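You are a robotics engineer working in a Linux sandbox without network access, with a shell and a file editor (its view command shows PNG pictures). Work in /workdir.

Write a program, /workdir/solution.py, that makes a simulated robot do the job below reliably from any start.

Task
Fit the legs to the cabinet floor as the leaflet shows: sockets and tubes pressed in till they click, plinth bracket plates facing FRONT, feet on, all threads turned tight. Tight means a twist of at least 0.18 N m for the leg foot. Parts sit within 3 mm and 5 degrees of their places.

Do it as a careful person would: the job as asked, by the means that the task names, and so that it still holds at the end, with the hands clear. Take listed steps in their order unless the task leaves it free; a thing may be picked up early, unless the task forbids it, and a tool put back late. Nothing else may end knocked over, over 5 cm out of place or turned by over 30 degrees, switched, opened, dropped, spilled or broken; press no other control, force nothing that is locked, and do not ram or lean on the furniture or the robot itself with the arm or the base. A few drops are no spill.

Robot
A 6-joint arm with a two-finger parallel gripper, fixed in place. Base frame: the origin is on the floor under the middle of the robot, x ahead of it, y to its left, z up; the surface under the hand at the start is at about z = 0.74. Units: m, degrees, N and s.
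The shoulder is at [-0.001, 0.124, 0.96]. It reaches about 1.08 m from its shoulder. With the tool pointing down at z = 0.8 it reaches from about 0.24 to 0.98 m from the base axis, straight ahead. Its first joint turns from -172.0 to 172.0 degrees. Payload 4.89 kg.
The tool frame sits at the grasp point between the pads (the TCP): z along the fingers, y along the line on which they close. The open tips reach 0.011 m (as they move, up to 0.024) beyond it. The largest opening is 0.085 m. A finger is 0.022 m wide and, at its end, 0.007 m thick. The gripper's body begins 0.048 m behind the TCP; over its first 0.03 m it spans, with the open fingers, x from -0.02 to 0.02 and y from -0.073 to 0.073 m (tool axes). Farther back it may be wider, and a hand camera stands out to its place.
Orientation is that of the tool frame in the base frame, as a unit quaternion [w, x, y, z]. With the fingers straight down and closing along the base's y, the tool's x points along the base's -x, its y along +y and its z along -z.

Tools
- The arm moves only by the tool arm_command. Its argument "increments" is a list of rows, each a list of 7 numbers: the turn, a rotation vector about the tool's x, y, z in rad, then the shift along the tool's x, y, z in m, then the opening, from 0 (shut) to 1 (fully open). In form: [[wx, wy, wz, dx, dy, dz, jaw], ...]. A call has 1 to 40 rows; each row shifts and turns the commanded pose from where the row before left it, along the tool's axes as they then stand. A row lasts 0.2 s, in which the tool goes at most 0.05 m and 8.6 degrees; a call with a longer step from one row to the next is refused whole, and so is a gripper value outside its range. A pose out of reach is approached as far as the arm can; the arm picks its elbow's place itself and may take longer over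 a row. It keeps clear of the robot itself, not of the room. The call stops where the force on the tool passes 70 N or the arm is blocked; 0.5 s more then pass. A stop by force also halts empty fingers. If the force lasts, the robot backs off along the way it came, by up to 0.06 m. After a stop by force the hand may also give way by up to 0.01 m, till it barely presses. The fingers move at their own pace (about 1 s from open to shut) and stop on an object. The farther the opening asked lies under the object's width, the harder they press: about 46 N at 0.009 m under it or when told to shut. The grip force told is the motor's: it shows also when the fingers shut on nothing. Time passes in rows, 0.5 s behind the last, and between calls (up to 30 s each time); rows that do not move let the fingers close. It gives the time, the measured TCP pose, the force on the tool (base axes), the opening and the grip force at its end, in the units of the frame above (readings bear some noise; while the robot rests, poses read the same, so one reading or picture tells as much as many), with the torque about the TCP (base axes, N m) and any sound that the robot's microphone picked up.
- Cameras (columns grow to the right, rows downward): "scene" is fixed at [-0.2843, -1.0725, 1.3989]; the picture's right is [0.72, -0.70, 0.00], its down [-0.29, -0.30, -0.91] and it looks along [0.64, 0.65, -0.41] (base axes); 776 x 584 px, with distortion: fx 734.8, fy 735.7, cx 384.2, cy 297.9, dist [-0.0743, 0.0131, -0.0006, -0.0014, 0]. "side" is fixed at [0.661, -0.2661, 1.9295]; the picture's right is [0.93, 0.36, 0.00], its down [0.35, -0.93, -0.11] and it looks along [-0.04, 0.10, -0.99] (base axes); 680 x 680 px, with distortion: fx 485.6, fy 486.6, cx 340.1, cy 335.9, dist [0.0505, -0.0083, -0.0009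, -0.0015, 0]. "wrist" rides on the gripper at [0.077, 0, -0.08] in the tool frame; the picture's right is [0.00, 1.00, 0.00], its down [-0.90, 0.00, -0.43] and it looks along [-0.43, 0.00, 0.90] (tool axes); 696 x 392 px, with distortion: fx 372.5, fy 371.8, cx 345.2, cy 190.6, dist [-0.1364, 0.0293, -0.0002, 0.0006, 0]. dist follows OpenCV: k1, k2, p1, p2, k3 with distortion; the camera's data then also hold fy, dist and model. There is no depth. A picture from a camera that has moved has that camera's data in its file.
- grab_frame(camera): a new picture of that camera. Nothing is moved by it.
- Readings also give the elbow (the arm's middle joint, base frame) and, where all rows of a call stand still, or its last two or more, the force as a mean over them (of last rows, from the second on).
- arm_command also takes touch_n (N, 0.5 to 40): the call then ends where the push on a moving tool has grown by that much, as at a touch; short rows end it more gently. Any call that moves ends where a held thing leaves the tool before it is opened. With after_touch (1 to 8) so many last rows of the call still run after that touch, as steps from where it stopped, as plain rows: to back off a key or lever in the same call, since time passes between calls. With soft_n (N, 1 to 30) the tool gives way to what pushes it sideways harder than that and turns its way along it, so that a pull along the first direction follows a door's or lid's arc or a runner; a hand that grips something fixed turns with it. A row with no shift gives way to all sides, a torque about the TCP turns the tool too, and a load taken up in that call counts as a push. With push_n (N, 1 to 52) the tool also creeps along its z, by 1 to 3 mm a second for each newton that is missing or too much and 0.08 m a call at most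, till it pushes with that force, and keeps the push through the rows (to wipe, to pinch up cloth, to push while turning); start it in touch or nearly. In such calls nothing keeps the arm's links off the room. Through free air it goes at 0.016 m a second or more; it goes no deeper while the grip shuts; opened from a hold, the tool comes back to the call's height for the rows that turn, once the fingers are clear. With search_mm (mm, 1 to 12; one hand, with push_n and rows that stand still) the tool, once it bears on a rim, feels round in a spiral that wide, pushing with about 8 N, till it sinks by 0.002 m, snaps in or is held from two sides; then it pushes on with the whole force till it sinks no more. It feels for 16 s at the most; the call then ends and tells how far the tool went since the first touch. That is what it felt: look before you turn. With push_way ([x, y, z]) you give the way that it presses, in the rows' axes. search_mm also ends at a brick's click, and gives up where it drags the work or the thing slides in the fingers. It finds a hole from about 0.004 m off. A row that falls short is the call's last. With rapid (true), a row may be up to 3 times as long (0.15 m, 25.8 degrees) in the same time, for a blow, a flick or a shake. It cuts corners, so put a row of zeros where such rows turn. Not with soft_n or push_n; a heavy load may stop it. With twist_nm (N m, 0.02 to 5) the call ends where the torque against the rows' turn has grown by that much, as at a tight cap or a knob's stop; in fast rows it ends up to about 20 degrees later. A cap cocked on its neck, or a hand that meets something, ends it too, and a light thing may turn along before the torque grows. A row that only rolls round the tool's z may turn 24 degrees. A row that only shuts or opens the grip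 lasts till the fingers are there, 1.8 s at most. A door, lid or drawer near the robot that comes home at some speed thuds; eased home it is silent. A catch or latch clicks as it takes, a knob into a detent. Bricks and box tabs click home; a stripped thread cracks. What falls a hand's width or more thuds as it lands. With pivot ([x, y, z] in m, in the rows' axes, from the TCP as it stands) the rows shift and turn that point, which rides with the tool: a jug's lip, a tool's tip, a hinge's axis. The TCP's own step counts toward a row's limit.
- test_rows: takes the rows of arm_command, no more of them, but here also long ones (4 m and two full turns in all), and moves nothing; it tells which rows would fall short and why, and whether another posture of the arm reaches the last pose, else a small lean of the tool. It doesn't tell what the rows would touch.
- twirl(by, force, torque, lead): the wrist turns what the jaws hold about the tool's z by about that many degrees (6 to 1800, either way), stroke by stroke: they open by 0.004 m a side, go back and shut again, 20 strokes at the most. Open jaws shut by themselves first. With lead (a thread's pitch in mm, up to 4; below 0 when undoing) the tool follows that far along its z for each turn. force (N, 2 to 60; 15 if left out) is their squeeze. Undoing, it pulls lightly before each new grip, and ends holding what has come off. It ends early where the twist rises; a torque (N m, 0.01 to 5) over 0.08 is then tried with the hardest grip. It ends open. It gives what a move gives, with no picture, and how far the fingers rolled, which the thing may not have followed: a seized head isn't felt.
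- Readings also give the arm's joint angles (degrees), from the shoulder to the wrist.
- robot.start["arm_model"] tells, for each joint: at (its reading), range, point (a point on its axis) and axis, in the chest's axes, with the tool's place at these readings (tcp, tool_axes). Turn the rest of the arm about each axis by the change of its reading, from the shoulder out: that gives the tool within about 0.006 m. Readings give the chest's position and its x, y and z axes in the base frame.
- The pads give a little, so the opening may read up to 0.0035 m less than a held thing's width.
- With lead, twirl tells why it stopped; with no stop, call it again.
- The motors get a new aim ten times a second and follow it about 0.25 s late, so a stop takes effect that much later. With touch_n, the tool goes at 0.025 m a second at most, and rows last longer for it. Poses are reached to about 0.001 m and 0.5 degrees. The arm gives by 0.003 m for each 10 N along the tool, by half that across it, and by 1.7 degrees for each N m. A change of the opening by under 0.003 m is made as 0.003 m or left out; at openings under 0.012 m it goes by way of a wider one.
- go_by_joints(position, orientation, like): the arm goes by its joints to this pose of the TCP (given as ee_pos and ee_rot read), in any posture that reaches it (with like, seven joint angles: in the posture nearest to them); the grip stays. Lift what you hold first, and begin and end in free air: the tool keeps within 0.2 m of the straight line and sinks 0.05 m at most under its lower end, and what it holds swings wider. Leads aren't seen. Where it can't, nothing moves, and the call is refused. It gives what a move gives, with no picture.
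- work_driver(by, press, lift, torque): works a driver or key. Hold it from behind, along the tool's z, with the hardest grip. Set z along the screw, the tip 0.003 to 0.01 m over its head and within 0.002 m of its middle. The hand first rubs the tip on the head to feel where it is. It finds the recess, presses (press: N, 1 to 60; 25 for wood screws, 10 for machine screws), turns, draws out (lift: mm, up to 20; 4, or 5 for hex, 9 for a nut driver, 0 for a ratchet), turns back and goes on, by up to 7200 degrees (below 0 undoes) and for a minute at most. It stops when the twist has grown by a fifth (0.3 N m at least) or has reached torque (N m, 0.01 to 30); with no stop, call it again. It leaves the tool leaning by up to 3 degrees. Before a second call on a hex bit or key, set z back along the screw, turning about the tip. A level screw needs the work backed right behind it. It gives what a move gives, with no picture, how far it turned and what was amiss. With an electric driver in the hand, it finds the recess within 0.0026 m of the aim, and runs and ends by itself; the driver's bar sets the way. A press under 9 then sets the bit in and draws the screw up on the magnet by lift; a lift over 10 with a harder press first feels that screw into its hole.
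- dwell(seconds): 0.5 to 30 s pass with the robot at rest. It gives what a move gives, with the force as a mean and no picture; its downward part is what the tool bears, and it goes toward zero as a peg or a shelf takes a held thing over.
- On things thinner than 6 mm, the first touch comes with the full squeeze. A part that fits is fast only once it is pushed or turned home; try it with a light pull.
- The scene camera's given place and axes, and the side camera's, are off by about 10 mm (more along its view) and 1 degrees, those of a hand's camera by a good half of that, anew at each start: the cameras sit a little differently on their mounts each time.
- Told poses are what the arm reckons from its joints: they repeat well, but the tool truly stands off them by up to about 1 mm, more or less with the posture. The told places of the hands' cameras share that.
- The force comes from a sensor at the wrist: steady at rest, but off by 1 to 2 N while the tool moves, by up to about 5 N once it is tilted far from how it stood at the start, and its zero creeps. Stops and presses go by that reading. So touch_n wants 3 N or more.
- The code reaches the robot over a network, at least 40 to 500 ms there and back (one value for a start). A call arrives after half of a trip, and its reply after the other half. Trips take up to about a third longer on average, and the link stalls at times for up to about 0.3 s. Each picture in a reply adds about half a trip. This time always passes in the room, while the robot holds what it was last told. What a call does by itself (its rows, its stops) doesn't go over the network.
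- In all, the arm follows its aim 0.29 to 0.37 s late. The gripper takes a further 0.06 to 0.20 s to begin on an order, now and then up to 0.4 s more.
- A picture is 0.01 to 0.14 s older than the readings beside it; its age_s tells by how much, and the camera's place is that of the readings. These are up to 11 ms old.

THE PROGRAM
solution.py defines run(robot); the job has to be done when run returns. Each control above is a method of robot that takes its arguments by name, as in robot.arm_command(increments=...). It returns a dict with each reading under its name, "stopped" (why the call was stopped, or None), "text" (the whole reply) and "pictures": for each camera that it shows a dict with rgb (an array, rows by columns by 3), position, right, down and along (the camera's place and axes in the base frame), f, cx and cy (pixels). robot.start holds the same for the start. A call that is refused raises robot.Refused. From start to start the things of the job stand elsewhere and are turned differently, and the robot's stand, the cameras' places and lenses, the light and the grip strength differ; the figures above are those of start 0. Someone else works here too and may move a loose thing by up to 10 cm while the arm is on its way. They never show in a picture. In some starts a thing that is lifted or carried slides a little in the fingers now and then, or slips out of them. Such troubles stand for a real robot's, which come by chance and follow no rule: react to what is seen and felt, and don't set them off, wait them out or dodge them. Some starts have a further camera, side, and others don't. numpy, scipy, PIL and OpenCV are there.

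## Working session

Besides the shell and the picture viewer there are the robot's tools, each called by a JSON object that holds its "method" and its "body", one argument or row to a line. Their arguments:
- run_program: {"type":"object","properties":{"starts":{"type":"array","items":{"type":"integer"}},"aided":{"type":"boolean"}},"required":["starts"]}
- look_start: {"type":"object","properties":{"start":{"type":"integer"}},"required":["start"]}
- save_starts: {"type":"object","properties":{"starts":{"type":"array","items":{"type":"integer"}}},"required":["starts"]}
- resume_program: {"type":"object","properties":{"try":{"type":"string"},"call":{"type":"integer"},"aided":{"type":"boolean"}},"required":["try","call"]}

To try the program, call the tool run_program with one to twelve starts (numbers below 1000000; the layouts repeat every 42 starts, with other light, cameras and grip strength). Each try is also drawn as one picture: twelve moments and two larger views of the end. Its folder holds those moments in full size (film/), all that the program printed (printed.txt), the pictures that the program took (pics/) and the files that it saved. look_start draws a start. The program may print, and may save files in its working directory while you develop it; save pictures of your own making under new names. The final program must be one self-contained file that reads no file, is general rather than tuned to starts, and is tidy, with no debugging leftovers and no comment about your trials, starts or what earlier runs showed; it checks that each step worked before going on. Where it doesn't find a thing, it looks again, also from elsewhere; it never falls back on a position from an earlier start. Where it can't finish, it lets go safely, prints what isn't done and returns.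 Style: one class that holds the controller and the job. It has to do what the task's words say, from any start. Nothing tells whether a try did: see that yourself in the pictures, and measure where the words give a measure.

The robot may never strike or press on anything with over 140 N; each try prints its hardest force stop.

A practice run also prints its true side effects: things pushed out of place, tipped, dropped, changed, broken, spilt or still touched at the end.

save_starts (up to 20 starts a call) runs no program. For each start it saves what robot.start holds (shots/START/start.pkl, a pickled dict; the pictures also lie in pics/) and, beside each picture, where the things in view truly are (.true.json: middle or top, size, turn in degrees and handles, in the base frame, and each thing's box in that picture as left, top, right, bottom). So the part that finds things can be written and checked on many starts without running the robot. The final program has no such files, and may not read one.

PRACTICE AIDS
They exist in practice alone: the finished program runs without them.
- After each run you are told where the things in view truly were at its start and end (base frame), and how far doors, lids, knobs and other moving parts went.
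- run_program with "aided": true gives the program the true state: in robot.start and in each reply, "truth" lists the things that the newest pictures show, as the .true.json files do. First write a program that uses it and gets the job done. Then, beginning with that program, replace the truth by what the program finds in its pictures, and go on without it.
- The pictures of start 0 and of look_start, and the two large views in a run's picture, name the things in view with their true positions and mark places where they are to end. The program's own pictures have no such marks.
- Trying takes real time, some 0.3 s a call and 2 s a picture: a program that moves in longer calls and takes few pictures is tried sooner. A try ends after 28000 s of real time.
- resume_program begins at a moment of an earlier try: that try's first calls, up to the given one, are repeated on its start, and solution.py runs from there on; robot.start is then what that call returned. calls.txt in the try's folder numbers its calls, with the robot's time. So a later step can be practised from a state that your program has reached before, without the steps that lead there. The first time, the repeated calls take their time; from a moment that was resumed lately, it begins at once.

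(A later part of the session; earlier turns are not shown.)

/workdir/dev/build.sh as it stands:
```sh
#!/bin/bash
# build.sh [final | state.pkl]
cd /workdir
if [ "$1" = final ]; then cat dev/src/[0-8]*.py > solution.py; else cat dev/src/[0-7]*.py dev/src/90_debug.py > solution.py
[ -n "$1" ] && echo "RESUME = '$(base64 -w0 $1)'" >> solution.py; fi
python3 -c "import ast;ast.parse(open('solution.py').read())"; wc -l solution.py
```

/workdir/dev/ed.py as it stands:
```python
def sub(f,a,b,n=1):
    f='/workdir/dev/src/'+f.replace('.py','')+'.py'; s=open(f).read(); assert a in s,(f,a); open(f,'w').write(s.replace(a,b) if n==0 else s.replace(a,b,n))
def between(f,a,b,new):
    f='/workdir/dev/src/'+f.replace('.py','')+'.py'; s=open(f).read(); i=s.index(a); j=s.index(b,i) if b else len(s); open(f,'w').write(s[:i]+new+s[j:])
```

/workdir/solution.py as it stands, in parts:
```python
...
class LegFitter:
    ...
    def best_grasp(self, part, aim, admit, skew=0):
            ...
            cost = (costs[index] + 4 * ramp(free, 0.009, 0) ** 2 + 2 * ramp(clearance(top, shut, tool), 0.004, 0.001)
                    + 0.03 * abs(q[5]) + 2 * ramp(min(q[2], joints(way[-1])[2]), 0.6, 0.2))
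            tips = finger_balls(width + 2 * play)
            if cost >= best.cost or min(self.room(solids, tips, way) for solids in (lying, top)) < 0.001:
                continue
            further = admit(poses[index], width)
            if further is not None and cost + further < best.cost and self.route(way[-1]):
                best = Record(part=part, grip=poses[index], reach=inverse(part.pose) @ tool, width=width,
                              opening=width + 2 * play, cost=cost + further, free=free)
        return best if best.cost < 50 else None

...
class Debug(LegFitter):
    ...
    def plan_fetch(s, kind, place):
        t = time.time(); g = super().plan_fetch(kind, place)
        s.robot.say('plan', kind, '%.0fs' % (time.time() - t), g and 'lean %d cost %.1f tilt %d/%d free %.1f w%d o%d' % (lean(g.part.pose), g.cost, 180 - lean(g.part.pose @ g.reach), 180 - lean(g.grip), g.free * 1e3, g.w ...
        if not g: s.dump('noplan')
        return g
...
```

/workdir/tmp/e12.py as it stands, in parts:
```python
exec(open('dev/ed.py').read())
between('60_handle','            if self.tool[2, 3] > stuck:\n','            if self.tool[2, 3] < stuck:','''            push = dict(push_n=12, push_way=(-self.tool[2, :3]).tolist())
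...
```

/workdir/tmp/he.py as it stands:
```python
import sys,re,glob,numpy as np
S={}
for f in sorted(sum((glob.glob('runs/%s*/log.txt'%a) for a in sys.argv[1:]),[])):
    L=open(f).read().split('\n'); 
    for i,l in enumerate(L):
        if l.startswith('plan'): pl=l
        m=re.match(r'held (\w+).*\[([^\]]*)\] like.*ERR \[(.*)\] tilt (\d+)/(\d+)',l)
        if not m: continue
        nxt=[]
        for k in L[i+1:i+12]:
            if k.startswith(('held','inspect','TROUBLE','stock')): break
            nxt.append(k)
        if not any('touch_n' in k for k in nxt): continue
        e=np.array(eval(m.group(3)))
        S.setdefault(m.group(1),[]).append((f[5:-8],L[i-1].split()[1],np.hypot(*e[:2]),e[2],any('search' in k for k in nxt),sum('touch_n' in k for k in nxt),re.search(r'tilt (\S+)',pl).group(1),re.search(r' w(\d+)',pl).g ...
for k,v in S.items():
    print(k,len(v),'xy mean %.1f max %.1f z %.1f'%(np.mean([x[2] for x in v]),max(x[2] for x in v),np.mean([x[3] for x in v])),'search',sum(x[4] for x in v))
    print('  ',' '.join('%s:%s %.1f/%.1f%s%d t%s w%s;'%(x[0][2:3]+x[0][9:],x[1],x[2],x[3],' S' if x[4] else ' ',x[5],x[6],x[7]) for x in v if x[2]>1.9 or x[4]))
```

```bash
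cd /workdir && ls runs | tail -30; for s in 25 27 22 29 6 9 4 7; do d=$(ls -d runs/020*start$s); echo "== $d"; grep -n -B4 -A3 'TROUBLE' $d/log.txt | grep -v '^[0-9]*-   \.' | cut -c1-260; done
```

```text
016_start13
016_start14
016_start17
016_start18
016_start20
016_start23
016_start25
016_start26
016_start27
016_start28
016_start29
016_start9
017_start13
017_start14
017_start17
017_start18
017_start20
017_start25
017_start27
017_start28
018_start25
019_start23
020_start22
020_start25
020_start27
020_start29
020_start4
020_start6
020_start7
020_start9
== runs/020_start25
525:TROUBLE the fingers missed the part ['screw_on', 'bring', 'take', 'pinch']
== runs/020_start27
361:TROUBLE the fingers missed the part ['screw_on', 'bring', 'take', 'pinch']
== runs/020_start22
333:TROUBLE the fingers missed the part ['screw_on', 'bring', 'take', 'pinch']
== runs/020_start29
263:TROUBLE the tube slipped out of the grip ['press_in', 'bring', 'insert', 'hover', 'travel', 'follow', '<genexpr>', 'command']
== runs/020_start6
167:TROUBLE the tube slipped out of the grip ['press_in', 'bring', 'insert', 'hover', 'travel', 'follow', '<genexpr>', 'command']
--
332-confirm True [-0.9, -0.0, 0.1] 0 shows 1.00 ERR [-0.5, -0.0, 0.2] tilt 0/0 yaw -0.1
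336:TROUBLE the bracket slipped out of the grip ['fit_bracket', 'bring', 'take', 'move', 'follow', '<genexpr>', 'command']
== runs/020_start9
== runs/020_start4
== runs/020_start7
```

```bash
cd /workdir && python tmp/he.py 020 2>&1 | tail -40
```

```text
socket 32 xy mean 0.8 max 1.4 z 0.1 search 0
   
tube 36 xy mean 1.0 max 2.6 z 0.6 search 0
   025:270 2.6/-0.1 1 t19/110 w34; 025:289 2.2/1.5 3 t39/50 w34;
bracket 16 xy mean 1.0 max 1.8 z 0.7 search 0
   
foot 32 xy mean 0.9 max 6.1 z 0.5 search 0
   025:553 6.1/-2.4 1 t25/40 w54; 027:353 2.1/0.8 1 t0/0 w54; 027:458 1.9/0.1 1 t0/0 w54;
```

```bash
cd /workdir && sed -n 515,528p runs/020_start25/log.txt | cut -c1-260; echo; sed -n 351,364p runs/020_start27/log.txt | cut -c1-260; echo; sed -n 323,336p runs/020_start22/log.txt | cut -c1-260
```

```text
===== front left foot call 466
plan foot 0s lean 0 cost 0.0 tilt 0/0 free 8.8 w54 o72
   . 467 t1198 20  [0.5994, 0.159, 0.8644] F [-0.5, -0.5, -1.5] M [0.08, -0.07, 0.0] o 0.0647 0.1   
   . 468 t1199 1  [0.5994, 0.1591, 0.8644] F [-0.6, -0.4, -1.7] M [0.06, -0.07, 0.01] o 0.0722 0.0   
confirm True [0.3, 0.6, 0.2] 1 shows 0.95 ERR [0.1, 0.4, 0.2] tilt 0/0
   . 470 t1204 19 {'touch_n': 6} [0.5994, 0.1589, 0.7905] F [-0.8, -0.1, -1.5] M [0.01, -0.11, 0.01] o 0.0722 0.1   
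   . 471 t1205 1  [0.5994, 0.1589, 0.7905] F [-0.5, -0.3, -1.4] M [0.04, -0.07, 0.01] o 0.0 33.2   
   . 472 t1207 3  [0.5994, 0.1589, 0.7905] F [-0.6, -0.2, -2.2] M [0.03, -0.07, 0.02] o 0.0 33.3   
   . 473 t1209 1  [0.5994, 0.1589, 0.7905] F [-0.3, -0.5, -1.9] M [0.07, -0.03, 0.01] o 0.0718 0.1   
   . 474 t1210 6  [0.5998, 0.1596, 0.8651] F [-0.6, -0.4, -2.3] M [0.06, -0.07, -0.01] o 0.0718 0.0   
TROUBLE the fingers missed the part ['screw_on', 'bring', 'take', 'pinch']
   . 475 t1216 26  [0.8472, 0.1702, 1.0814] F [1.8, -0.7, -2.5] M [-0.03, 0.08, -0.09] o 0.0718 0.0   
   . 476 t1218 1  [0.8472, 0.1702, 1.0815] F [1.7, -0.4, -2.7] M [-0.08, 0.07, -0.11] o 0.085 0.1   
   . 478 t1224 28  [0.8015, 0.2164, 1.0878] F [-1.8, -0.4, -2.9] M [0.16, -0.13, -0.07] o 0.085 0.0   

===== rear left foot call 320
plan foot 2s lean 0 cost 0.0 tilt 0/0 free 9.0 w54 o72
   . 321 t850 1  [0.4342, 0.3442, 0.9245] F [-0.3, 1.9, -0.6] M [-0.23, -0.05, -0.02] o 0.0725 0.0   
   . 322 t855 19  [0.4334, 0.11, 0.8653] F [0.0, 0.3, -0.7] M [-0.02, 0.0, 0.01] o 0.0725 0.1   
confirm True [0.5, -0.0, 0.3] 1 shows 0.95 ERR [0.1, -1.1, 0.3] tilt 0/0
   . 324 t860 19 {'touch_n': 6} [0.4338, 0.1101, 0.7913] F [0.1, 0.2, -1.1] M [-0.01, 0.01, 0.02] o 0.0725 0.0   
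   . 325 t863 1  [0.4338, 0.1101, 0.7914] F [-0.1, 1.0, -1.0] M [-0.12, -0.02, 0.02] o 0.0 27.0   
   . 326 t864 3  [0.4338, 0.1101, 0.7914] F [-0.1, 1.4, -1.0] M [-0.18, -0.03, 0.02] o 0.0 26.2   
   . 327 t866 1  [0.4338, 0.1101, 0.7913] F [-0.1, 1.1, -0.7] M [-0.15, -0.03, 0.02] o 0.0719 0.1   
   . 328 t869 6  [0.4335, 0.1101, 0.8652] F [-0.8, -0.2, -1.4] M [0.06, -0.12, -0.01] o 0.0719 0.1   
TROUBLE the fingers missed the part ['screw_on', 'bring', 'take', 'pinch']
   . 329 t876 29  [0.7538, 0.1898, 1.0886] F [0.1, 1.3, -1.6] M [-0.12, 0.02, 0.02] o 0.0719 0.0   
   . 330 t877 1  [0.7538, 0.1898, 1.0887] F [0.2, 1.4, -1.6] M [-0.12, 0.04, 0.02] o 0.0847 0.0   
   . 332 t881 10  [0.6608, 0.2847, 1.0881] F [0.2, 1.5, -0.2] M [-0.18, -0.02, 0.03] o 0.0847 0.0   

===== rear left foot call 292
plan foot 2s lean 0 cost 0.0 tilt 0/0 free 9.0 w54 o72
   . 293 t721 1  [0.5763, 0.2747, 0.9244] F [0.6, 1.0, -0.3] M [-0.12, 0.09, 0.01] o 0.072 0.1   
   . 294 t725 15  [0.6497, 0.0597, 0.8654] F [0.4, 0.1, 0.7] M [0.0, 0.07, 0.01] o 0.072 0.1   
confirm True [0.5, -0.2, 0.2] 0 shows 0.96 ERR [0.2, -0.1, 0.2] tilt 0/0
   . 296 t730 19 {'touch_n': 6} [0.6502, 0.0594, 0.7912] F [0.8, 0.4, 0.9] M [-0.06, 0.13, 0.0] o 0.072 0.0   
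   . 297 t732 1  [0.6502, 0.0594, 0.7912] F [0.9, 0.7, 0.7] M [-0.1, 0.13, 0.0] o 0.0 29.8   
   . 298 t733 3  [0.6502, 0.0594, 0.7912] F [0.7, 0.4, 0.7] M [-0.04, 0.11, 0.0] o 0.0 30.1   
   . 299 t735 1  [0.6502, 0.0594, 0.7912] F [0.6, 0.4, 0.9] M [-0.04, 0.11, 0.0] o 0.072 0.1   
   . 300 t737 6  [0.6501, 0.0596, 0.8652] F [0.8, 0.5, 0.0] M [-0.07, 0.12, -0.02] o 0.072 0.2   
TROUBLE the fingers missed the part ['screw_on', 'bring', 'take', 'pinch']
   . 301 t743 26  [0.8456, 0.1727, 1.0812] F [0.8, 1.2, 1.2] M [-0.12, 0.16, -0.17] o 0.072 0.0   
   . 302 t744 1  [0.8456, 0.1727, 1.0813] F [0.9, 1.6, 1.1] M [-0.17, 0.16, -0.2] o 0.0852 0.1   
   . 304 t751 28  [0.8025, 0.2155, 1.0874] F [0.4, 0.0, -0.4] M [0.06, 0.06, 0.01] o 0.0852 0.1   
```

```bash
cd /workdir && for s in 25 27 22; do echo == $s; grep -n '^stock' runs/020_start$s/log.txt | sed -E 's/ [bst][0-9]+\([^)]*\)[0-9]+//g' | cut -c1-200; done; grep -i -h 'moved\|someone' runs/020_start2[257]/*.txt | head
```

```text
== 25
19:stock 8 3 112s f0(-36,-442)24 f0(-178,-261)20 f0(-153,-456)16 f0(-199,-47)24
243:stock 3 3 6s f0(-152,-455)24 f0(-35,-441)20 f0(-178,-261)20
299:stock 3 3 9s f0(-152,-455)24 f0(-35,-441)20 f0(-178,-261)20
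535:stock 8 3 16s f65(-198,-174)24 f0(-200,-47)24
== 27
19:stock 8 3 138s f0(219,-286)24 f0(-89,-481)20 f0(-220,1)24 f0(-278,-328)24
272:stock 3 3 4s f0(219,-286)24 f0(-89,-481)20 f0(-220,1)24 f0(-278,-328)24
371:stock 8 3 17s f0(219,-286)24 f0(-221,1)24 f0(-89,-481)20 f66(-333,-265)24
== 22
19:stock 8 3 135s f0(208,-221)20 f0(179,-360)16 f0(27,-450)24 f0(-213,-367)16
343:stock 8 3 17s f0(27,-450)23 f0(208,-221)20 f0(179,-360)16 f66(-210,-252)21
```

```bash
cd /workdir && grep -h '^inspect bracket' runs/020*/log.txt runs/017*/log.txt | awk '{print $11, $NF}' | tr '\n' ';'; echo; python -m pyflakes --version 2>&1 | head -1; dev/build.sh final; python - <<'E'
import ast,re,collections
src=open('solution.py').read()
t=ast.parse(src)
names=collections.Counter(re.findall(r'[A-Za-z_]\w*',src))
for n in ast.walk(t):
    if isinstance(n,(ast.FunctionDef,)) and names[n.name]<2: print('unused def',n.name)
    if isinstance(n,ast.Name) and isinstance(n.ctx,ast.Store) and names[n.id]<2: print('unused name',n.id,n.lineno)
    if isinstance(n,ast.alias) and names[n.asname or n.name]<2: print('unused import',n.name)
    if isinstance(n,ast.keyword) and n.arg and names[n.arg]<2: print('kw once',n.arg)
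print(max(len(l) for l in src.splitlines()))
print([l for l in src.splitlines() if '#' in l and '---' not in l])
E
```

```text
1.8 -0.2;0.6 0.6;-1.2 -0.3;31.4 0.3;0.3 0.2;6.7 -0.3;-0.0 -0.0;0.1 0.1;-3.1 0.0;0.8 -0.1;2.8 -0.1;-0.4 0.3;1.1 -0.1;-4.1 -0.4;0.1 -0.2;5.2 -0.1;0.4 0.1;0.4 0.6;-0.6 0.6;-0.4 -0.0;-11.3 0.1;-0.8 0.6;-1.6 -0.0;-1.4 0.3;-6.1 -0.4;-0.8 -0.2;2.0 -0.4;-2.9 0.1;0.5 -0.5;-6.2 0.6;-0.3 0.5;0.3 0.1;-5.7 0.5;-0.2 0.0;1.5 -0.3;-2.2 0.0;-3.1 0.2;-0.9 0.4;5.5 -0.4;-0.5 -0.5;3.1 0.1;0.2 0.2;-4.5 -0.5;-0.8 0.1;-2.5 0.4;0.9 0.1;-1.2 0.2;-2.6 -0.4;6.1 0.4;0.2 0.5;0.1 0.3;0.4 0.6;7.6 -0.2;-1.0 0.2;2.8 0.1;-0.5 -0.5;1.7 -0.4;-9.3 -0.4;0.1 0.0;-32.0 -0.1;0.5 0.4;1.2 0.0;-5.7 0.2;-0.5 0.4;7.6 0.4;-0.2 -0.4;2.0 -0.2;0.1 0.1;1.4 0.4;-3.7 0.4;0.3 0.4;2.5 0.5;-0.2 -0.3;1.1 0.0;-3.8 0.1;-0.6 0.3;-2.9 0.0;
python3.13: No module named pyflakes
1393 solution.py
unused def __init__
kw once borderValue
kw once keepdims
kw once increments
kw once returnPoints
kw once touch_n
kw once loss
kw once f_scale
kw once x_scale
kw once default
kw once push_way
kw once search_mm
120
['# Each part has its origin on its axis at half height.', "#   shade: its range of brightness beside the bench's wood; marks: discs of other shades on its top", '#   rests: how it can lie on the bench; relays: how it may be put down for a new grip', '#   seat: height of its origin over the floor as fitted', '#   entry, loose: how far over the seat it meets its mate, and where it is let go', "#   holds: where it can be pinched, as (frame, width, turns of the hand about the frame's z, cost)"]
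```

```bash
cd /workdir && python - <<'E'
exec(open('dev/ed.py').read())
sub('50_plan',"cost=cost + further, free=free)","cost=cost + further)")
sub('90_debug',"tilt %d/%d free %.1f w%d o%d'","tilt %d/%d w%d o%d'")
sub('90_debug',"g.free * 1e3, ","")
E
dev/build.sh final; python -c "import solution; print(solution.run)"; grep -n 'truth\|pickle\|open(' solution.py; ls start0/pics; free -m
```

```text
1393 solution.py
<function run at 0x7f862a6ae480>
000_scene.json
000_scene.png
000_side.json
000_side.png
000_wrist.json
000_wrist.png
               total        used        free      shared  buff/cache   available
Mem:            3984         393        3499          13         329        3591
Swap:              0           0           0
```

View /workdir/start0/pics/000_scene.png

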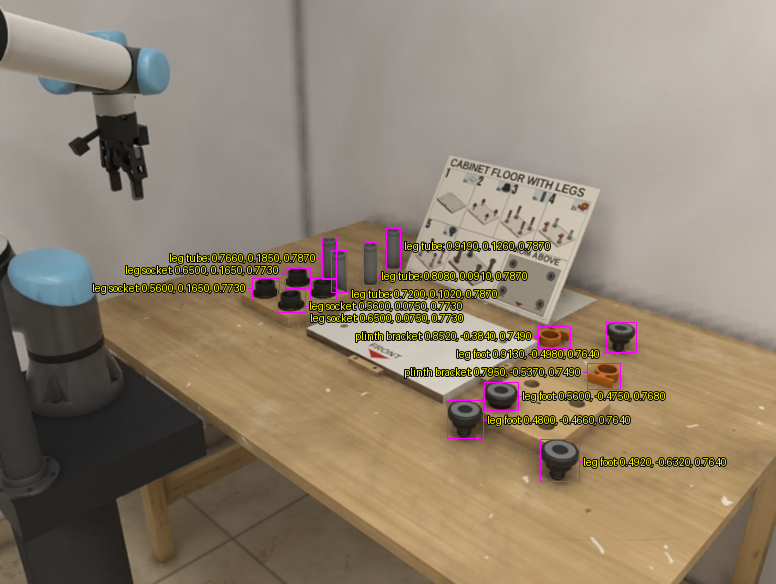

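{"method": "run_program", "body": {
  "starts": [30,31,32,33,34,35]
}}

```text
start 30: the program ran to its end; ended at 1642 s after 630 calls; force stops 1, the hardest at 70 N; side effects: none; picture: runs/021_start30/film.png
truly, at the start (base frame, m): plinth bracket middle [0.797, 0.234, 0.749], turned 0.0 degrees; plinth bracket middle [0.912, 0.077, 0.749], turned -62.0 degrees; leg socket middle [0.209, 0.583, 0.773], turned -45.0 degrees; leg tube middle [0.476, 0.654, 0.757], turned -142.0 degrees; leg foot middle [0.759, -0.024, 0.764], turned -162.0 degrees; leg socket middle [0.272, 0.647, 0.773], turned -45.0 degrees; leg tube middle [0.341, 0.692, 0.787], turned -33.0 degrees; leg foot middle [0.514, -0.021, 0.764], turned -119.0 degrees; leg socket middle [0.272, 0.52, 0.773], turned -45.0 degrees; leg tube middle [0.433, 0.718, 0.787], turned -20.0 degrees; leg foot middle [0.355, 0.262, 0.764], turned 116.0 degrees; leg socket middle [0.336, 0.583, 0.773], turned -45.0 degrees; leg tube middle [0.405, 0.787, 0.787], turned -31.0 degrees; leg foot middle [0.873, 0.32, 0.764], turned 158.0 degrees; cabinet floor middle [0.541, 0.4, 0.749], turned -45.0 degrees
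truly, at the end (base frame, m): plinth bracket middle [0.575, 0.244, 0.794], turned -45.0 degrees; plinth bracket middle [0.385, 0.436, 0.794], turned -45.0 degrees; leg socket middle [0.7, 0.368, 0.765], turned -47.0 degrees; leg tube middle [0.579, 0.248, 0.811], turned 46.0 degrees; leg foot middle [0.389, 0.439, 0.86], turned -156.0 degrees; leg socket middle [0.389, 0.439, 0.765], turned -53.0 degrees; leg tube middle [0.389, 0.439, 0.811], turned -39.0 degrees; leg foot middle [0.51, 0.559, 0.86], turned -102.0 degrees; leg socket middle [0.58, 0.248, 0.766], turned -20.0 degrees; leg tube middle [0.7, 0.368, 0.811], turned -29.0 degrees; leg foot middle [0.7, 0.368, 0.86], turned 118.0 degrees; leg socket middle [0.51, 0.559, 0.765], turned -38.0 degrees; leg tube middle [0.51, 0.559, 0.811], turned -29.0 degrees; leg foot middle [0.579, 0.248, 0.861], turned -163.0 degrees; cabinet floor middle [0.541, 0.4, 0.749], turned -45.0 degrees
All four legs are fitted.

start 31: the program ran to its end; ended at 1658 s after 606 calls; force stops 0; side effects: none; picture: runs/021_start31/film.png
truly, at the start (base frame, m): plinth bracket middle [0.775, 0.362, 0.749], turned 44.0 degrees; plinth bracket middle [0.974, 0.365, 0.749], turned -157.0 degrees; leg socket middle [0.209, 0.654, 0.773], turned -45.0 degrees; leg tube middle [0.42, 0.739, 0.787], turned -44.0 degrees; leg foot middle [0.688, 0.087, 0.764], turned 173.0 degrees; leg socket middle [0.272, 0.718, 0.773], turned -45.0 degrees; leg tube middle [0.302, 0.814, 0.787], turned -61.0 degrees; leg foot middle [0.897, 0.484, 0.764], turned -169.0 degrees; leg socket middle [0.272, 0.59, 0.773], turned -45.0 degrees; leg tube middle [0.467, 0.797, 0.787], turned -63.0 degrees; leg foot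 middle [0.836, 0.146, 0.759], turned -94.0 degrees; leg socket middle [0.336, 0.654, 0.773], turned -45.0 degrees; leg tube middle [0.342, 0.757, 0.787], turned -14.0 degrees; leg foot middle [0.495, 0.178, 0.764], turned -127.0 degrees; cabinet floor middle [0.541, 0.47, 0.749], turned -45.0 degrees
truly, at the end (base frame, m): plinth bracket middle [0.385, 0.504, 0.794], turned -46.0 degrees; plinth bracket middle [0.574, 0.314, 0.794], turned -46.0 degrees; leg socket middle [0.509, 0.629, 0.765], turned -46.0 degrees; leg tube middle [0.509, 0.629, 0.811], turned -44.0 degrees; leg foot middle [0.7, 0.438, 0.86], turned -177.0 degrees; leg socket middle [0.579, 0.318, 0.765], turned -42.0 degrees; leg tube middle [0.7, 0.438, 0.811], turned -64.0 degrees; leg foot middle [0.388, 0.508, 0.86], turned -163.0 degrees; leg socket middle [0.7, 0.438, 0.765], turned -46.0 degrees; leg tube middle [0.579, 0.318, 0.811], turned -68.0 degrees; leg foot middle [0.579, 0.318, 0.86], turned -38.0 degrees; leg socket middle [0.388, 0.508, 0.765], turned -52.0 degrees; leg tube middle [0.388, 0.508, 0.811], turned -13.0 degrees; leg foot middle [0.509, 0.629, 0.86], turned -120.0 degrees; cabinet floor middle [0.54, 0.47, 0.749], turned -45.0 degrees
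All four legs are fitted.

start 32: the program ran to its end; ended at 1879 s after 673 calls; force stops 0; side effects: none; picture: runs/021_start32/film.png
truly, at the start (base frame, m): plinth bracket middle [0.737, 0.355, 0.749], turned 44.0 degrees; plinth bracket middle [0.799, 0.305, 0.749], turned 73.0 degrees; leg socket middle [0.103, 0.689, 0.773], turned -45.0 degrees; leg tube middle [0.308, 0.734, 0.757], turned -68.0 degrees; leg foot middle [0.396, 0.075, 0.764], turned -10.0 degrees; leg socket middle [0.166, 0.753, 0.773], turned -45.0 degrees; leg tube middle [0.396, 0.834, 0.787], turned -44.0 degrees; leg foot middle [0.619, 0.301, 0.768], turned -45.0 degrees; leg socket middle [0.166, 0.626, 0.773], turned -45.0 degrees; leg tube middle [0.334, 0.811, 0.787], turned -67.0 degrees; leg foot middle [0.661, 0.129, 0.758], turned 58.0 degrees; leg socket middle [0.23, 0.689, 0.773], turned -45.0 degrees; leg tube middle [0.185, 0.875, 0.757], turned 109.0 degrees; leg foot middle [0.765, 0.161, 0.764], turned 106.0 degrees; cabinet floor middle [0.435, 0.506, 0.749], turned -45.0 degrees; leaflet middle [0.738, 0.62, 0.873], turned -40.0 degrees
truly, at the end (base frame, m): plinth bracket middle [0.278, 0.538, 0.794], turned -45.0 degrees; plinth bracket middle [0.471, 0.348, 0.794], turned -45.0 degrees; leg socket middle [0.475, 0.352, 0.766], turned -52.0 degrees; leg tube middle [0.475, 0.352, 0.811], turned 19.0 degrees; leg foot middle [0.594, 0.474, 0.86], turned -2.0 degrees; leg socket middle [0.594, 0.474, 0.765], turned -39.0 degrees; leg tube middle [0.594, 0.474, 0.811], turned -41.0 degrees; leg foot middle [0.282, 0.542, 0.86], turned -35.0 degrees; leg socket middle [0.282, 0.542, 0.766], turned -40.0 degrees; leg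 tube middle [0.402, 0.663, 0.811], turned -73.0 degrees; leg foot middle [0.475, 0.352, 0.86], turned 28.0 degrees; leg socket middle [0.402, 0.663, 0.765], turned -54.0 degrees; leg tube middle [0.282, 0.542, 0.811], turned -140.0 degrees; leg foot middle [0.402, 0.663, 0.86], turned 113.0 degrees; cabinet floor middle [0.435, 0.504, 0.749], turned -45.0 degrees
front right tube: the tube slipped out of the grip
All four legs are fitted.

start 33: the program ran to its end; ended at 1640 s after 633 calls; force stops 0; side effects: none; picture: runs/021_start33/film.png
truly, at the start (base frame, m): plinth bracket middle [0.758, -0.341, 0.749], turned -45.0 degrees; plinth bracket middle [0.849, -0.414, 0.749], turned -115.0 degrees; leg socket middle [0.56, 0.265, 0.773], turned -90.0 degrees; leg tube middle [0.787, 0.12, 0.787], turned -110.0 degrees; leg foot middle [0.491, -0.365, 0.764], turned -10.0 degrees; leg socket middle [0.65, 0.265, 0.773], turned -90.0 degrees; leg tube middle [0.739, 0.305, 0.787], turned -81.0 degrees; leg foot middle [0.46, -0.543, 0.764], turned 170.0 degrees; leg socket middle [0.56, 0.175, 0.773], turned -90.0 degrees; leg tube middle [0.9, 0.153, 0.787], turned -69.0 degrees; leg foot middle [0.37, -0.318, 0.764], turned 68.0 degrees; leg socket middle [0.65, 0.175, 0.773], turned -90.0 degrees; leg tube middle [0.821, 0.217, 0.757], turned 12.0 degrees; leg foot middle [0.596, -0.539, 0.764], turned -14.0 degrees; cabinet floor middle [0.665, -0.1, 0.749], turned -90.0 degrees
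truly, at the end (base frame, m): plinth bracket middle [0.579, 0.035, 0.794], turned -93.0 degrees; plinth bracket middle [0.578, -0.234, 0.794], turned -90.0 degrees; leg socket middle [0.755, -0.235, 0.765], turned -90.0 degrees; leg tube middle [0.755, -0.235, 0.811], turned -107.0 degrees; leg foot middle [0.585, 0.035, 0.86], turned -3.0 degrees; leg socket middle [0.755, 0.035, 0.765], turned -95.0 degrees; leg tube middle [0.755, 0.035, 0.811], turned -88.0 degrees; leg foot middle [0.755, -0.235, 0.86], turned -179.0 degrees; leg socket middle [0.585, 0.035, 0.765], turned -99.0 degrees; leg tube middle [0.585, 0.035, 0.811], turned -72.0 degrees; leg foot middle [0.585, -0.235, 0.86], turned -127.0 degrees; leg socket middle [0.585, -0.235, 0.765], turned -95.0 degrees; leg tube middle [0.585, -0.235, 0.811], turned -62.0 degrees; leg foot middle [0.755, 0.035, 0.86], turned -5.0 degrees; cabinet floor middle [0.665, -0.1, 0.749], turned -90.0 degrees
rear right foot: the fingers missed the part
All four legs are fitted.

start 34: the program ran to its end; ended at 1893 s after 667 calls; force stops 0; side effects: none; picture: runs/021_start34/film.png
truly, at the start (base frame, m): plinth bracket middle [0.862, 0.421, 0.749], turned 44.0 degrees; plinth bracket middle [0.814, 0.358, 0.749], turned -71.0 degrees; leg socket middle [0.244, 0.689, 0.773], turned -45.0 degrees; leg tube middle [0.581, 0.753, 0.787], turned -54.0 degrees; leg foot middle [0.827, 0.117, 0.764], turned 157.0 degrees; leg socket middle [0.308, 0.753, 0.773], turned -45.0 degrees; leg tube middle [0.391, 0.78, 0.787], turned -54.0 degrees; leg foot middle [0.523, 0.276, 0.764], turned -139.0 degrees; leg socket middle [0.308, 0.626, 0.773], turned -45.0 degrees; leg tube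 middle [0.469, 0.735, 0.757], turned 77.0 degrees; leg foot middle [0.888, 0.198, 0.764], turned 157.0 degrees; leg socket middle [0.371, 0.689, 0.773], turned -45.0 degrees; leg tube middle [0.473, 0.864, 0.787], turned -65.0 degrees; leg foot middle [1.01, 0.395, 0.764], turned -145.0 degrees; cabinet floor middle [0.576, 0.506, 0.749], turned -45.0 degrees
truly, at the end (base frame, m): plinth bracket middle [0.611, 0.349, 0.794], turned -46.0 degrees; plinth bracket middle [0.42, 0.539, 0.794], turned -44.0 degrees; leg socket middle [0.424, 0.543, 0.765], turned -53.0 degrees; leg tube middle [0.735, 0.473, 0.811], turned -62.0 degrees; leg foot middle [0.735, 0.473, 0.86], turned 160.0 degrees; leg socket middle [0.735, 0.473, 0.765], turned -51.0 degrees; leg tube middle [0.544, 0.664, 0.811], turned -53.0 degrees; leg foot middle [0.544, 0.664, 0.86], turned -132.0 degrees; leg socket middle [0.544, 0.664, 0.765], turned -50.0 degrees; leg tube middle [0.615, 0.353, 0.811], turned 104.0 degrees; leg foot middle [0.424, 0.543, 0.86], turned 157.0 degrees; leg socket middle [0.615, 0.353, 0.766], turned -50.0 degrees; leg tube middle [0.424, 0.543, 0.811], turned -73.0 degrees; leg foot middle [0.615, 0.353, 0.86], turned -140.0 degrees; cabinet floor middle [0.576, 0.505, 0.749], turned -45.0 degrees
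front right tube: the tube slipped out of the grip
front left bracket: the bracket slipped out of the grip
All four legs are fitted.

start 35: the program ran to its end; ended at 2041 s after 702 calls; force stops 0; side effects: none; picture: runs/021_start35/film.png
truly, at the start (base frame, m): plinth bracket middle [0.792, 0.386, 0.749], turned 53.0 degrees; plinth bracket middle [0.894, 0.312, 0.749], turned -124.0 degrees; leg socket middle [0.244, 0.689, 0.773], turned -45.0 degrees; leg tube middle [0.435, 0.743, 0.787], turned -75.0 degrees; leg foot middle [0.629, 0.208, 0.764], turned 72.0 degrees; leg socket middle [0.308, 0.753, 0.773], turned -45.0 degrees; leg tube middle [0.361, 0.824, 0.787], turned -61.0 degrees; leg foot middle [0.997, 0.412, 0.764], turned -29.0 degrees; leg socket middle [0.308, 0.626, 0.773], turned -45.0 degrees; leg tube middle [0.493, 0.774, 0.787], turned -16.0 degrees; leg foot middle [0.748, 0.084, 0.759], turned 161.0 degrees; leg socket middle [0.371, 0.689, 0.773], turned -45.0 degrees; leg tube middle [0.451, 0.907, 0.787], turned -78.0 degrees; leg foot middle [0.469, 0.303, 0.764], turned -38.0 degrees
truly, at the end (base frame, m): plinth bracket middle [0.61, 0.349, 0.794], turned -45.0 degrees; plinth bracket middle [0.419, 0.539, 0.794], turned -44.0 degrees; leg socket middle [0.544, 0.664, 0.765], turned -38.0 degrees; leg tube middle [0.544, 0.664, 0.811], turned -76.0 degrees; leg foot middle [0.544, 0.664, 0.86], turned 92.0 degrees; leg socket middle [0.615, 0.353, 0.766], turned -66.0 degrees; leg tube middle [0.735, 0.473, 0.811], turned -70.0 degrees; leg foot middle [0.424, 0.544, 0.86], turned -15.0 degrees; leg socket middle [0.424, 0.544, 0.765], turned -45.0 degrees; leg tube middle [0.424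, 0.544, 0.811], turned -16.0 degrees; leg foot middle [0.615, 0.353, 0.86], turned -78.0 degrees; leg socket middle [0.735, 0.473, 0.765], turned -51.0 degrees; leg tube middle [0.615, 0.353, 0.811], turned -103.0 degrees; leg foot middle [0.735, 0.473, 0.86], turned -40.0 degrees; cabinet floor middle [0.576, 0.505, 0.749], turned -45.0 degrees
front left bracket: the bracket slipped out of the grip
All four legs are fitted.
```

```bash
cd /workdir; cat tmp/ang.py; python tmp/ang.py 021; ls runs/021_start33 | head; ls runs/021_start33/film; tail -5 runs/021_start33/calls.txt | cut -c1-300
```

```text
import sys,re,glob
for f in sorted(glob.glob('runs/%s*/log.txt'%sys.argv[1])):
    d={};n=0
    for l in open(f):
        if not l.startswith(('inspect foot','tight')): continue
        a=re.search(r"'foot', [\d.]+, (-?[\d.]+)",l); t=re.search(r"'tube', [\d.]+, (-?[\d.]+)",l)
        if l.startswith('tight'): leg=n; n+=1
        else: leg=int(l.split()[2])
        if a and t: d.setdefault(leg,[]).append(float(a.group(1))-float(t.group(1)))
    print(f[9:-8],[int(sum((a-b+10)%360-10 for a,b in zip(r,r[1:]))) for r in d.values()],'CRACK' if 'crack' in open(f).read() else '')
calls.txt
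film
film.png
pics
printed.txt
solution.py
00_0s.png
01_35s.png
02_120s.png
03_172s.png
04_243s.png
05_379s.png
06_531s.png
07_814s.png
08_972s.png
09_1149s.png
10_1429s.png
11_1640s.png
629 1631.8 s arm_command
630 1631.9 s grab_frame
631 1635.7 s arm_command
632 1635.7 s grab_frame
633 1640.3 s arm_command
```

View /workdir/runs/021_start35/film.png

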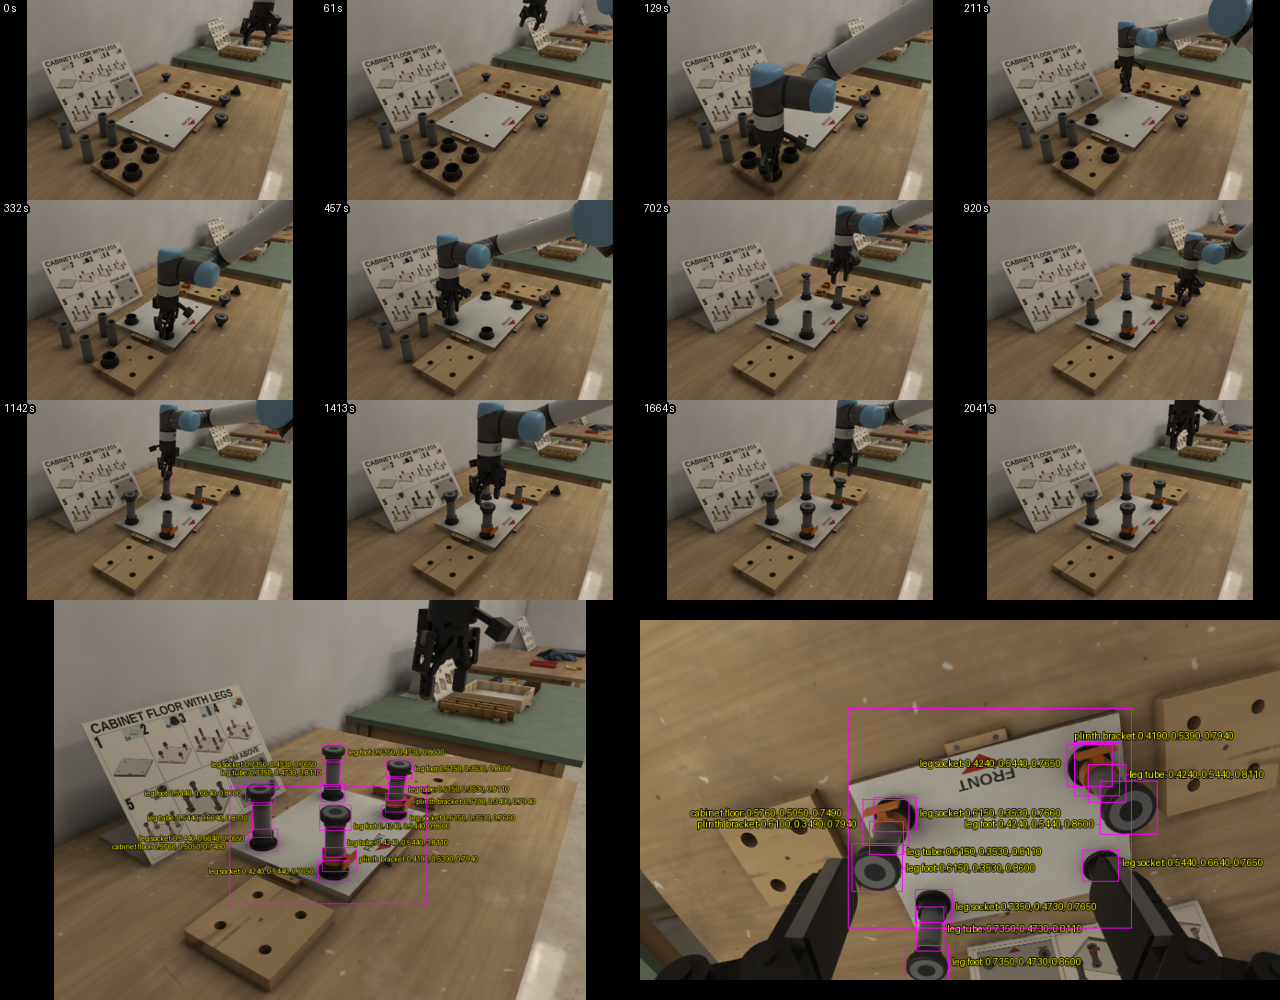

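{"method": "run_program", "body": {
  "starts": [36,37,38,39,40,41]
}}

```text
start 36: the program ran to its end; ended at 1941 s after 669 calls; force stops 0; side effects: none; picture: runs/022_start36/film.png
truly, at the start (base frame, m): plinth bracket middle [0.617, 0.407, 0.749], turned 38.0 degrees; plinth bracket middle [0.663, 0.473, 0.749], turned -59.0 degrees; leg socket middle [0.067, 0.725, 0.773], turned -45.0 degrees; leg tube middle [0.279, 0.766, 0.757], turned -2.0 degrees; leg foot middle [0.338, 0.334, 0.764], turned -59.0 degrees; leg socket middle [0.131, 0.788, 0.773], turned -45.0 degrees; leg tube middle [0.155, 0.864, 0.787], turned -31.0 degrees; leg foot middle [0.811, 0.302, 0.764], turned -94.0 degrees; leg socket middle [0.131, 0.661, 0.773], turned -45.0 degrees; leg tube middle [0.479, 0.828, 0.787], turned -41.0 degrees; leg foot middle [0.535, 0.165, 0.758], turned -39.0 degrees; leg socket middle [0.194, 0.725, 0.773], turned -45.0 degrees; leg tube middle [0.372, 0.898, 0.757], turned -140.0 degrees; leg foot middle [0.729, 0.203, 0.764], turned -118.0 degrees; cabinet floor middle [0.4, 0.541, 0.749], turned -45.0 degrees
truly, at the end (base frame, m): plinth bracket middle [0.435, 0.384, 0.794], turned -45.0 degrees; plinth bracket middle [0.243, 0.575, 0.794], turned -45.0 degrees; leg socket middle [0.439, 0.388, 0.766], turned -53.0 degrees; leg tube middle [0.439, 0.388, 0.811], turned 32.0 degrees; leg foot middle [0.247, 0.579, 0.86], turned -57.0 degrees; leg socket middle [0.559, 0.509, 0.765], turned -53.0 degrees; leg tube middle [0.367, 0.699, 0.811], turned -41.0 degrees; leg foot middle [0.367, 0.699, 0.86], turned -88.0 degrees; leg socket middle [0.367, 0.699, 0.765], turned -47.0 degrees; leg tube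 middle [0.559, 0.509, 0.811], turned -46.0 degrees; leg foot middle [0.439, 0.388, 0.86], turned 38.0 degrees; leg socket middle [0.247, 0.579, 0.765], turned -50.0 degrees; leg tube middle [0.247, 0.579, 0.811], turned -7.0 degrees; leg foot middle [0.559, 0.509, 0.86], turned -116.0 degrees; cabinet floor middle [0.399, 0.54, 0.749], turned -45.0 degrees
front right tube: the tube slipped out of the grip
All four legs are fitted.

start 37: the program ran to its end; ended at 1659 s after 622 calls; force stops 0; side effects: none; picture: runs/022_start37/film.png
truly, at the start (base frame, m): plinth bracket middle [0.655, 0.388, 0.749], turned 50.0 degrees; plinth bracket middle [0.782, 0.243, 0.749], turned -110.0 degrees; leg socket middle [0.103, 0.689, 0.773], turned -45.0 degrees; leg tube middle [0.335, 0.731, 0.787], turned -33.0 degrees; leg foot middle [0.534, 0.168, 0.764], turned 177.0 degrees; leg socket middle [0.166, 0.753, 0.773], turned -45.0 degrees; leg tube middle [0.359, 0.894, 0.757], turned 135.0 degrees; leg foot middle [0.354, 0.305, 0.764], turned 178.0 degrees; leg socket middle [0.166, 0.626, 0.773], turned -45.0 degrees; leg tube middle [0.239, 0.801, 0.787], turned -63.0 degrees; leg foot middle [0.7, 0.147, 0.764], turned 58.0 degrees; leg socket middle [0.23, 0.689, 0.773], turned -45.0 degrees; leg tube middle [0.349, 0.827, 0.787], turned -31.0 degrees; leg foot middle [0.682, 0.237, 0.768], turned -45.0 degrees
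truly, at the end (base frame, m): plinth bracket middle [0.47, 0.349, 0.794], turned -44.0 degrees; plinth bracket middle [0.278, 0.541, 0.794], turned -48.0 degrees; leg socket middle [0.282, 0.544, 0.765], turned -53.0 degrees; leg tube middle [0.593, 0.474, 0.811], turned -33.0 degrees; leg foot middle [0.474, 0.354, 0.86], turned -166.0 degrees; leg socket middle [0.402, 0.665, 0.765], turned -43.0 degrees; leg tube middle [0.474, 0.354, 0.811], turned 10.0 degrees; leg foot middle [0.282, 0.544, 0.86], turned -174.0 degrees; leg socket middle [0.593, 0.474, 0.765], turned -43.0 degrees; leg tube middle [0.402, 0.665, 0.811], turned -56.0 degrees; leg foot middle [0.593, 0.474, 0.86], turned 76.0 degrees; leg socket middle [0.474, 0.354, 0.765], turned -39.0 degrees; leg tube middle [0.282, 0.544, 0.811], turned -41.0 degrees; leg foot middle [0.402, 0.665, 0.86], turned -33.0 degrees; cabinet floor middle [0.434, 0.506, 0.749], turned -45.0 degrees
All four legs are fitted.

start 38: the program ran to its end; ended at 1549 s after 613 calls; force stops 1, the hardest at 70 N; side effects: none; picture: runs/022_start38/film.png
truly, at the start (base frame, m): plinth bracket middle [0.806, 0.338, 0.749], turned -35.0 degrees; plinth bracket middle [0.944, 0.255, 0.749], turned 57.0 degrees; leg socket middle [0.209, 0.583, 0.773], turned -45.0 degrees; leg tube middle [0.421, 0.636, 0.757], turned -112.0 degrees; leg foot middle [0.83, 0.043, 0.764], turned 123.0 degrees; leg socket middle [0.272, 0.647, 0.773], turned -45.0 degrees; leg tube middle [0.327, 0.717, 0.757], turned -171.0 degrees; leg foot middle [0.725, 0.194, 0.768], turned -45.0 degrees; leg socket middle [0.272, 0.52, 0.773], turned -45.0 degrees; leg tube middle [0.496, 0.741, 0.787], turned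 -33.0 degrees; leg foot middle [0.75, 0.001, 0.764], turned -96.0 degrees; leg socket middle [0.336, 0.583, 0.773], turned -45.0 degrees; leg tube middle [0.396, 0.816, 0.787], turned -73.0 degrees; leg foot middle [0.575, 0.106, 0.759], turned -87.0 degrees
truly, at the end (base frame, m): plinth bracket middle [0.384, 0.433, 0.794], turned -45.0 degrees; plinth bracket middle [0.576, 0.243, 0.794], turned -46.0 degrees; leg socket middle [0.508, 0.557, 0.765], turned -54.0 degrees; leg tube middle [0.58, 0.247, 0.811], turned -48.0 degrees; leg foot middle [0.699, 0.367, 0.86], turned 133.0 degrees; leg socket middle [0.699, 0.367, 0.765], turned -55.0 degrees; leg tube middle [0.388, 0.437, 0.811], turned 21.0 degrees; leg foot middle [0.508, 0.557, 0.86], turned -44.0 degrees; leg socket middle [0.58, 0.247, 0.766], turned -40.0 degrees; leg tube middle [0.508, 0.557, 0.811], turned -33.0 degrees; leg foot middle [0.388, 0.437, 0.86], turned -95.0 degrees; leg socket middle [0.388, 0.437, 0.765], turned -45.0 degrees; leg tube middle [0.699, 0.367, 0.811], turned -83.0 degrees; leg foot middle [0.58, 0.247, 0.86], turned 78.0 degrees; cabinet floor middle [0.54, 0.399, 0.749], turned -45.0 degrees
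All four legs are fitted.

start 39: the program ran to its end; ended at 1733 s after 649 calls; force stops 1, the hardest at 70 N; side effects: none; picture: runs/022_start39/film.png
truly, at the start (base frame, m): plinth bracket middle [0.709, 0.384, 0.749], turned 142.0 degrees; plinth bracket middle [0.773, 0.294, 0.749], turned -33.0 degrees; leg socket middle [0.067, 0.725, 0.773], turned -45.0 degrees; leg tube middle [0.288, 0.782, 0.787], turned -11.0 degrees; leg foot middle [0.453, 0.247, 0.764], turned 126.0 degrees; leg socket middle [0.131, 0.788, 0.773], turned -45.0 degrees; leg tube middle [0.195, 0.863, 0.757], turned -170.0 degrees; leg foot middle [0.702, 0.206, 0.764], turned -133.0 degrees; leg socket middle [0.131, 0.661, 0.773], turned -45.0 degrees; leg tube middle [0.357, 0.894, 0.757], turned 124.0 degrees; leg foot middle [0.417, 0.094, 0.764], turned 41.0 degrees; leg socket middle [0.194, 0.725, 0.773], turned -45.0 degrees; leg tube middle [0.264, 0.928, 0.787], turned -40.0 degrees; leg foot middle [0.597, 0.429, 0.759], turned -18.0 degrees; cabinet floor middle [0.4, 0.541, 0.749], turned -45.0 degrees
truly, at the end (base frame, m): plinth bracket middle [0.434, 0.385, 0.794], turned -45.0 degrees; plinth bracket middle [0.244, 0.575, 0.794], turned -42.0 degrees; leg socket middle [0.247, 0.579, 0.765], turned -44.0 degrees; leg tube middle [0.367, 0.7, 0.811], turned -12.0 degrees; leg foot middle [0.247, 0.579, 0.86], turned 144.0 degrees; leg socket middle [0.558, 0.51, 0.765], turned -43.0 degrees; leg tube middle [0.247, 0.579, 0.811], turned 70.0 degrees; leg foot middle [0.558, 0.51, 0.86], turned -126.0 degrees; leg socket middle [0.367, 0.7, 0.765], turned -47.0 degrees; leg tube middle [0.439, 0.389, 0.811], turned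 17.0 degrees; leg foot middle [0.367, 0.7, 0.86], turned 49.0 degrees; leg socket middle [0.439, 0.389, 0.766], turned -42.0 degrees; leg tube middle [0.558, 0.51, 0.811], turned -37.0 degrees; leg foot middle [0.438, 0.389, 0.86], turned -99.0 degrees; cabinet floor middle [0.399, 0.541, 0.749], turned -45.0 degrees
All four legs are fitted.

start 40: the program ran to its end; ended at 1488 s after 587 calls; force stops 2, the hardest at 70 N; side effects: none; picture: runs/022_start40/film.png
truly, at the start (base frame, m): plinth bracket middle [0.735, 0.307, 0.749], turned -49.0 degrees; plinth bracket middle [0.807, 0.373, 0.749], turned 45.0 degrees; leg socket middle [0.173, 0.619, 0.773], turned -45.0 degrees; leg tube middle [0.374, 0.681, 0.787], turned -61.0 degrees; leg foot middle [0.352, 0.286, 0.764], turned 85.0 degrees; leg socket middle [0.237, 0.682, 0.773], turned -45.0 degrees; leg tube middle [0.276, 0.762, 0.787], turned -61.0 degrees; leg foot middle [0.582, 0.093, 0.764], turned -5.0 degrees; leg socket middle [0.237, 0.555, 0.773], turned -45.0 degrees; leg tube middle [0.408, 0.769, 0.787], turned -32.0 degrees; leg foot middle [0.805, 0.131, 0.758], turned 58.0 degrees; leg socket middle [0.301, 0.619, 0.773], turned -45.0 degrees; leg tube middle [0.326, 0.824, 0.787], turned -12.0 degrees; leg foot middle [0.444, 0.152, 0.764], turned 39.0 degrees
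truly, at the end (base frame, m): plinth bracket middle [0.348, 0.467, 0.794], turned -43.0 degrees; plinth bracket middle [0.54, 0.278, 0.794], turned -42.0 degrees; leg socket middle [0.473, 0.593, 0.765], turned -47.0 degrees; leg tube middle [0.473, 0.593, 0.811], turned -64.0 degrees; leg foot middle [0.473, 0.593, 0.86], turned 91.0 degrees; leg socket middle [0.353, 0.472, 0.765], turned -46.0 degrees; leg tube middle [0.545, 0.282, 0.811], turned -64.0 degrees; leg foot middle [0.665, 0.403, 0.86], turned 3.0 degrees; leg socket middle [0.665, 0.403, 0.765], turned -46.0 degrees; leg tube middle [0.665, 0.403, 0.811], turned -32.0 degrees; leg foot middle [0.545, 0.282, 0.86], turned 31.0 degrees; leg socket middle [0.545, 0.282, 0.765], turned -43.0 degrees; leg tube middle [0.353, 0.472, 0.811], turned -16.0 degrees; leg foot middle [0.353, 0.472, 0.86], turned 52.0 degrees; cabinet floor middle [0.505, 0.434, 0.749], turned -45.0 degrees
All four legs are fitted.

start 41: the program ran to its end; ended at 1835 s after 678 calls; force stops 1, the hardest at 70 N; side effects: none; picture: runs/022_start41/film.png
truly, at the start (base frame, m): plinth bracket middle [0.692, 0.335, 0.749], turned 15.0 degrees; plinth bracket middle [0.815, 0.396, 0.749], turned 172.0 degrees; leg socket middle [0.103, 0.689, 0.773], turned -45.0 degrees; leg tube middle [0.288, 0.785, 0.787], turned -54.0 degrees; leg foot middle [0.751, 0.201, 0.764], turned -149.0 degrees; leg socket middle [0.166, 0.753, 0.773], turned -45.0 degrees; leg tube middle [0.236, 0.819, 0.787], turned -45.0 degrees; leg foot middle [0.505, 0.016, 0.764], turned -16.0 degrees; leg socket middle [0.166, 0.626, 0.773], turned -45.0 degrees; leg tube middle [0.389, 0.844, 0.757], turned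 139.0 degrees; leg foot middle [0.679, 0.054, 0.764], turned -1.0 degrees; leg socket middle [0.23, 0.689, 0.773], turned -45.0 degrees; leg tube middle [0.203, 0.893, 0.757], turned 69.0 degrees; leg foot middle [0.459, 0.116, 0.764], turned 11.0 degrees; cabinet floor middle [0.435, 0.506, 0.749], turned -45.0 degrees
truly, at the end (base frame, m): plinth bracket middle [0.469, 0.35, 0.794], turned -46.0 degrees; plinth bracket middle [0.279, 0.542, 0.794], turned -47.0 degrees; leg socket middle [0.473, 0.354, 0.765], turned -51.0 degrees; leg tube middle [0.404, 0.665, 0.811], turned -49.0 degrees; leg foot middle [0.473, 0.354, 0.86], turned -138.0 degrees; leg socket middle [0.404, 0.665, 0.765], turned -45.0 degrees; leg tube middle [0.594, 0.473, 0.811], turned -56.0 degrees; leg foot middle [0.404, 0.665, 0.86], turned -6.0 degrees; leg socket middle [0.594, 0.473, 0.765], turned -51.0 degrees; leg tube middle [0.473, 0.354, 0.811], turned 3.0 degrees; leg foot middle [0.594, 0.473, 0.86], turned 0.0 degrees; leg socket middle [0.284, 0.546, 0.765], turned -55.0 degrees; leg tube middle [0.284, 0.546, 0.811], turned -118.0 degrees; leg foot middle [0.284, 0.546, 0.86], turned 15.0 degrees; cabinet floor middle [0.435, 0.506, 0.749], turned -45.0 degrees
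All four legs are fitted.
```

```bash
cd /workdir && python - <<'E'
import cv2,glob,numpy as np
ims=[]
for d in sorted(glob.glob('runs/02[12]_start*')):
    f=sorted(glob.glob(d+'/film/*.png'))[-1]
    im=cv2.imread(f); im=cv2.resize(im,(480,360),interpolation=cv2.INTER_AREA)
    cv2.putText(im,d[-2:],(5,25),0,.9,(0,255,255),2); ims.append(im)
cv2.imwrite('tmp/ends.png',np.vstack([np.hstack(ims[i:i+4]) for i in range(0,12,4)]))
E
cmp solution.py runs/022_start41/solution.py && echo same; cp solution.py dev/final_v1.py; df -h /workdir | tail -1
```

```text
same
/dev/vda        252G  5.2G   76G   7% /
```

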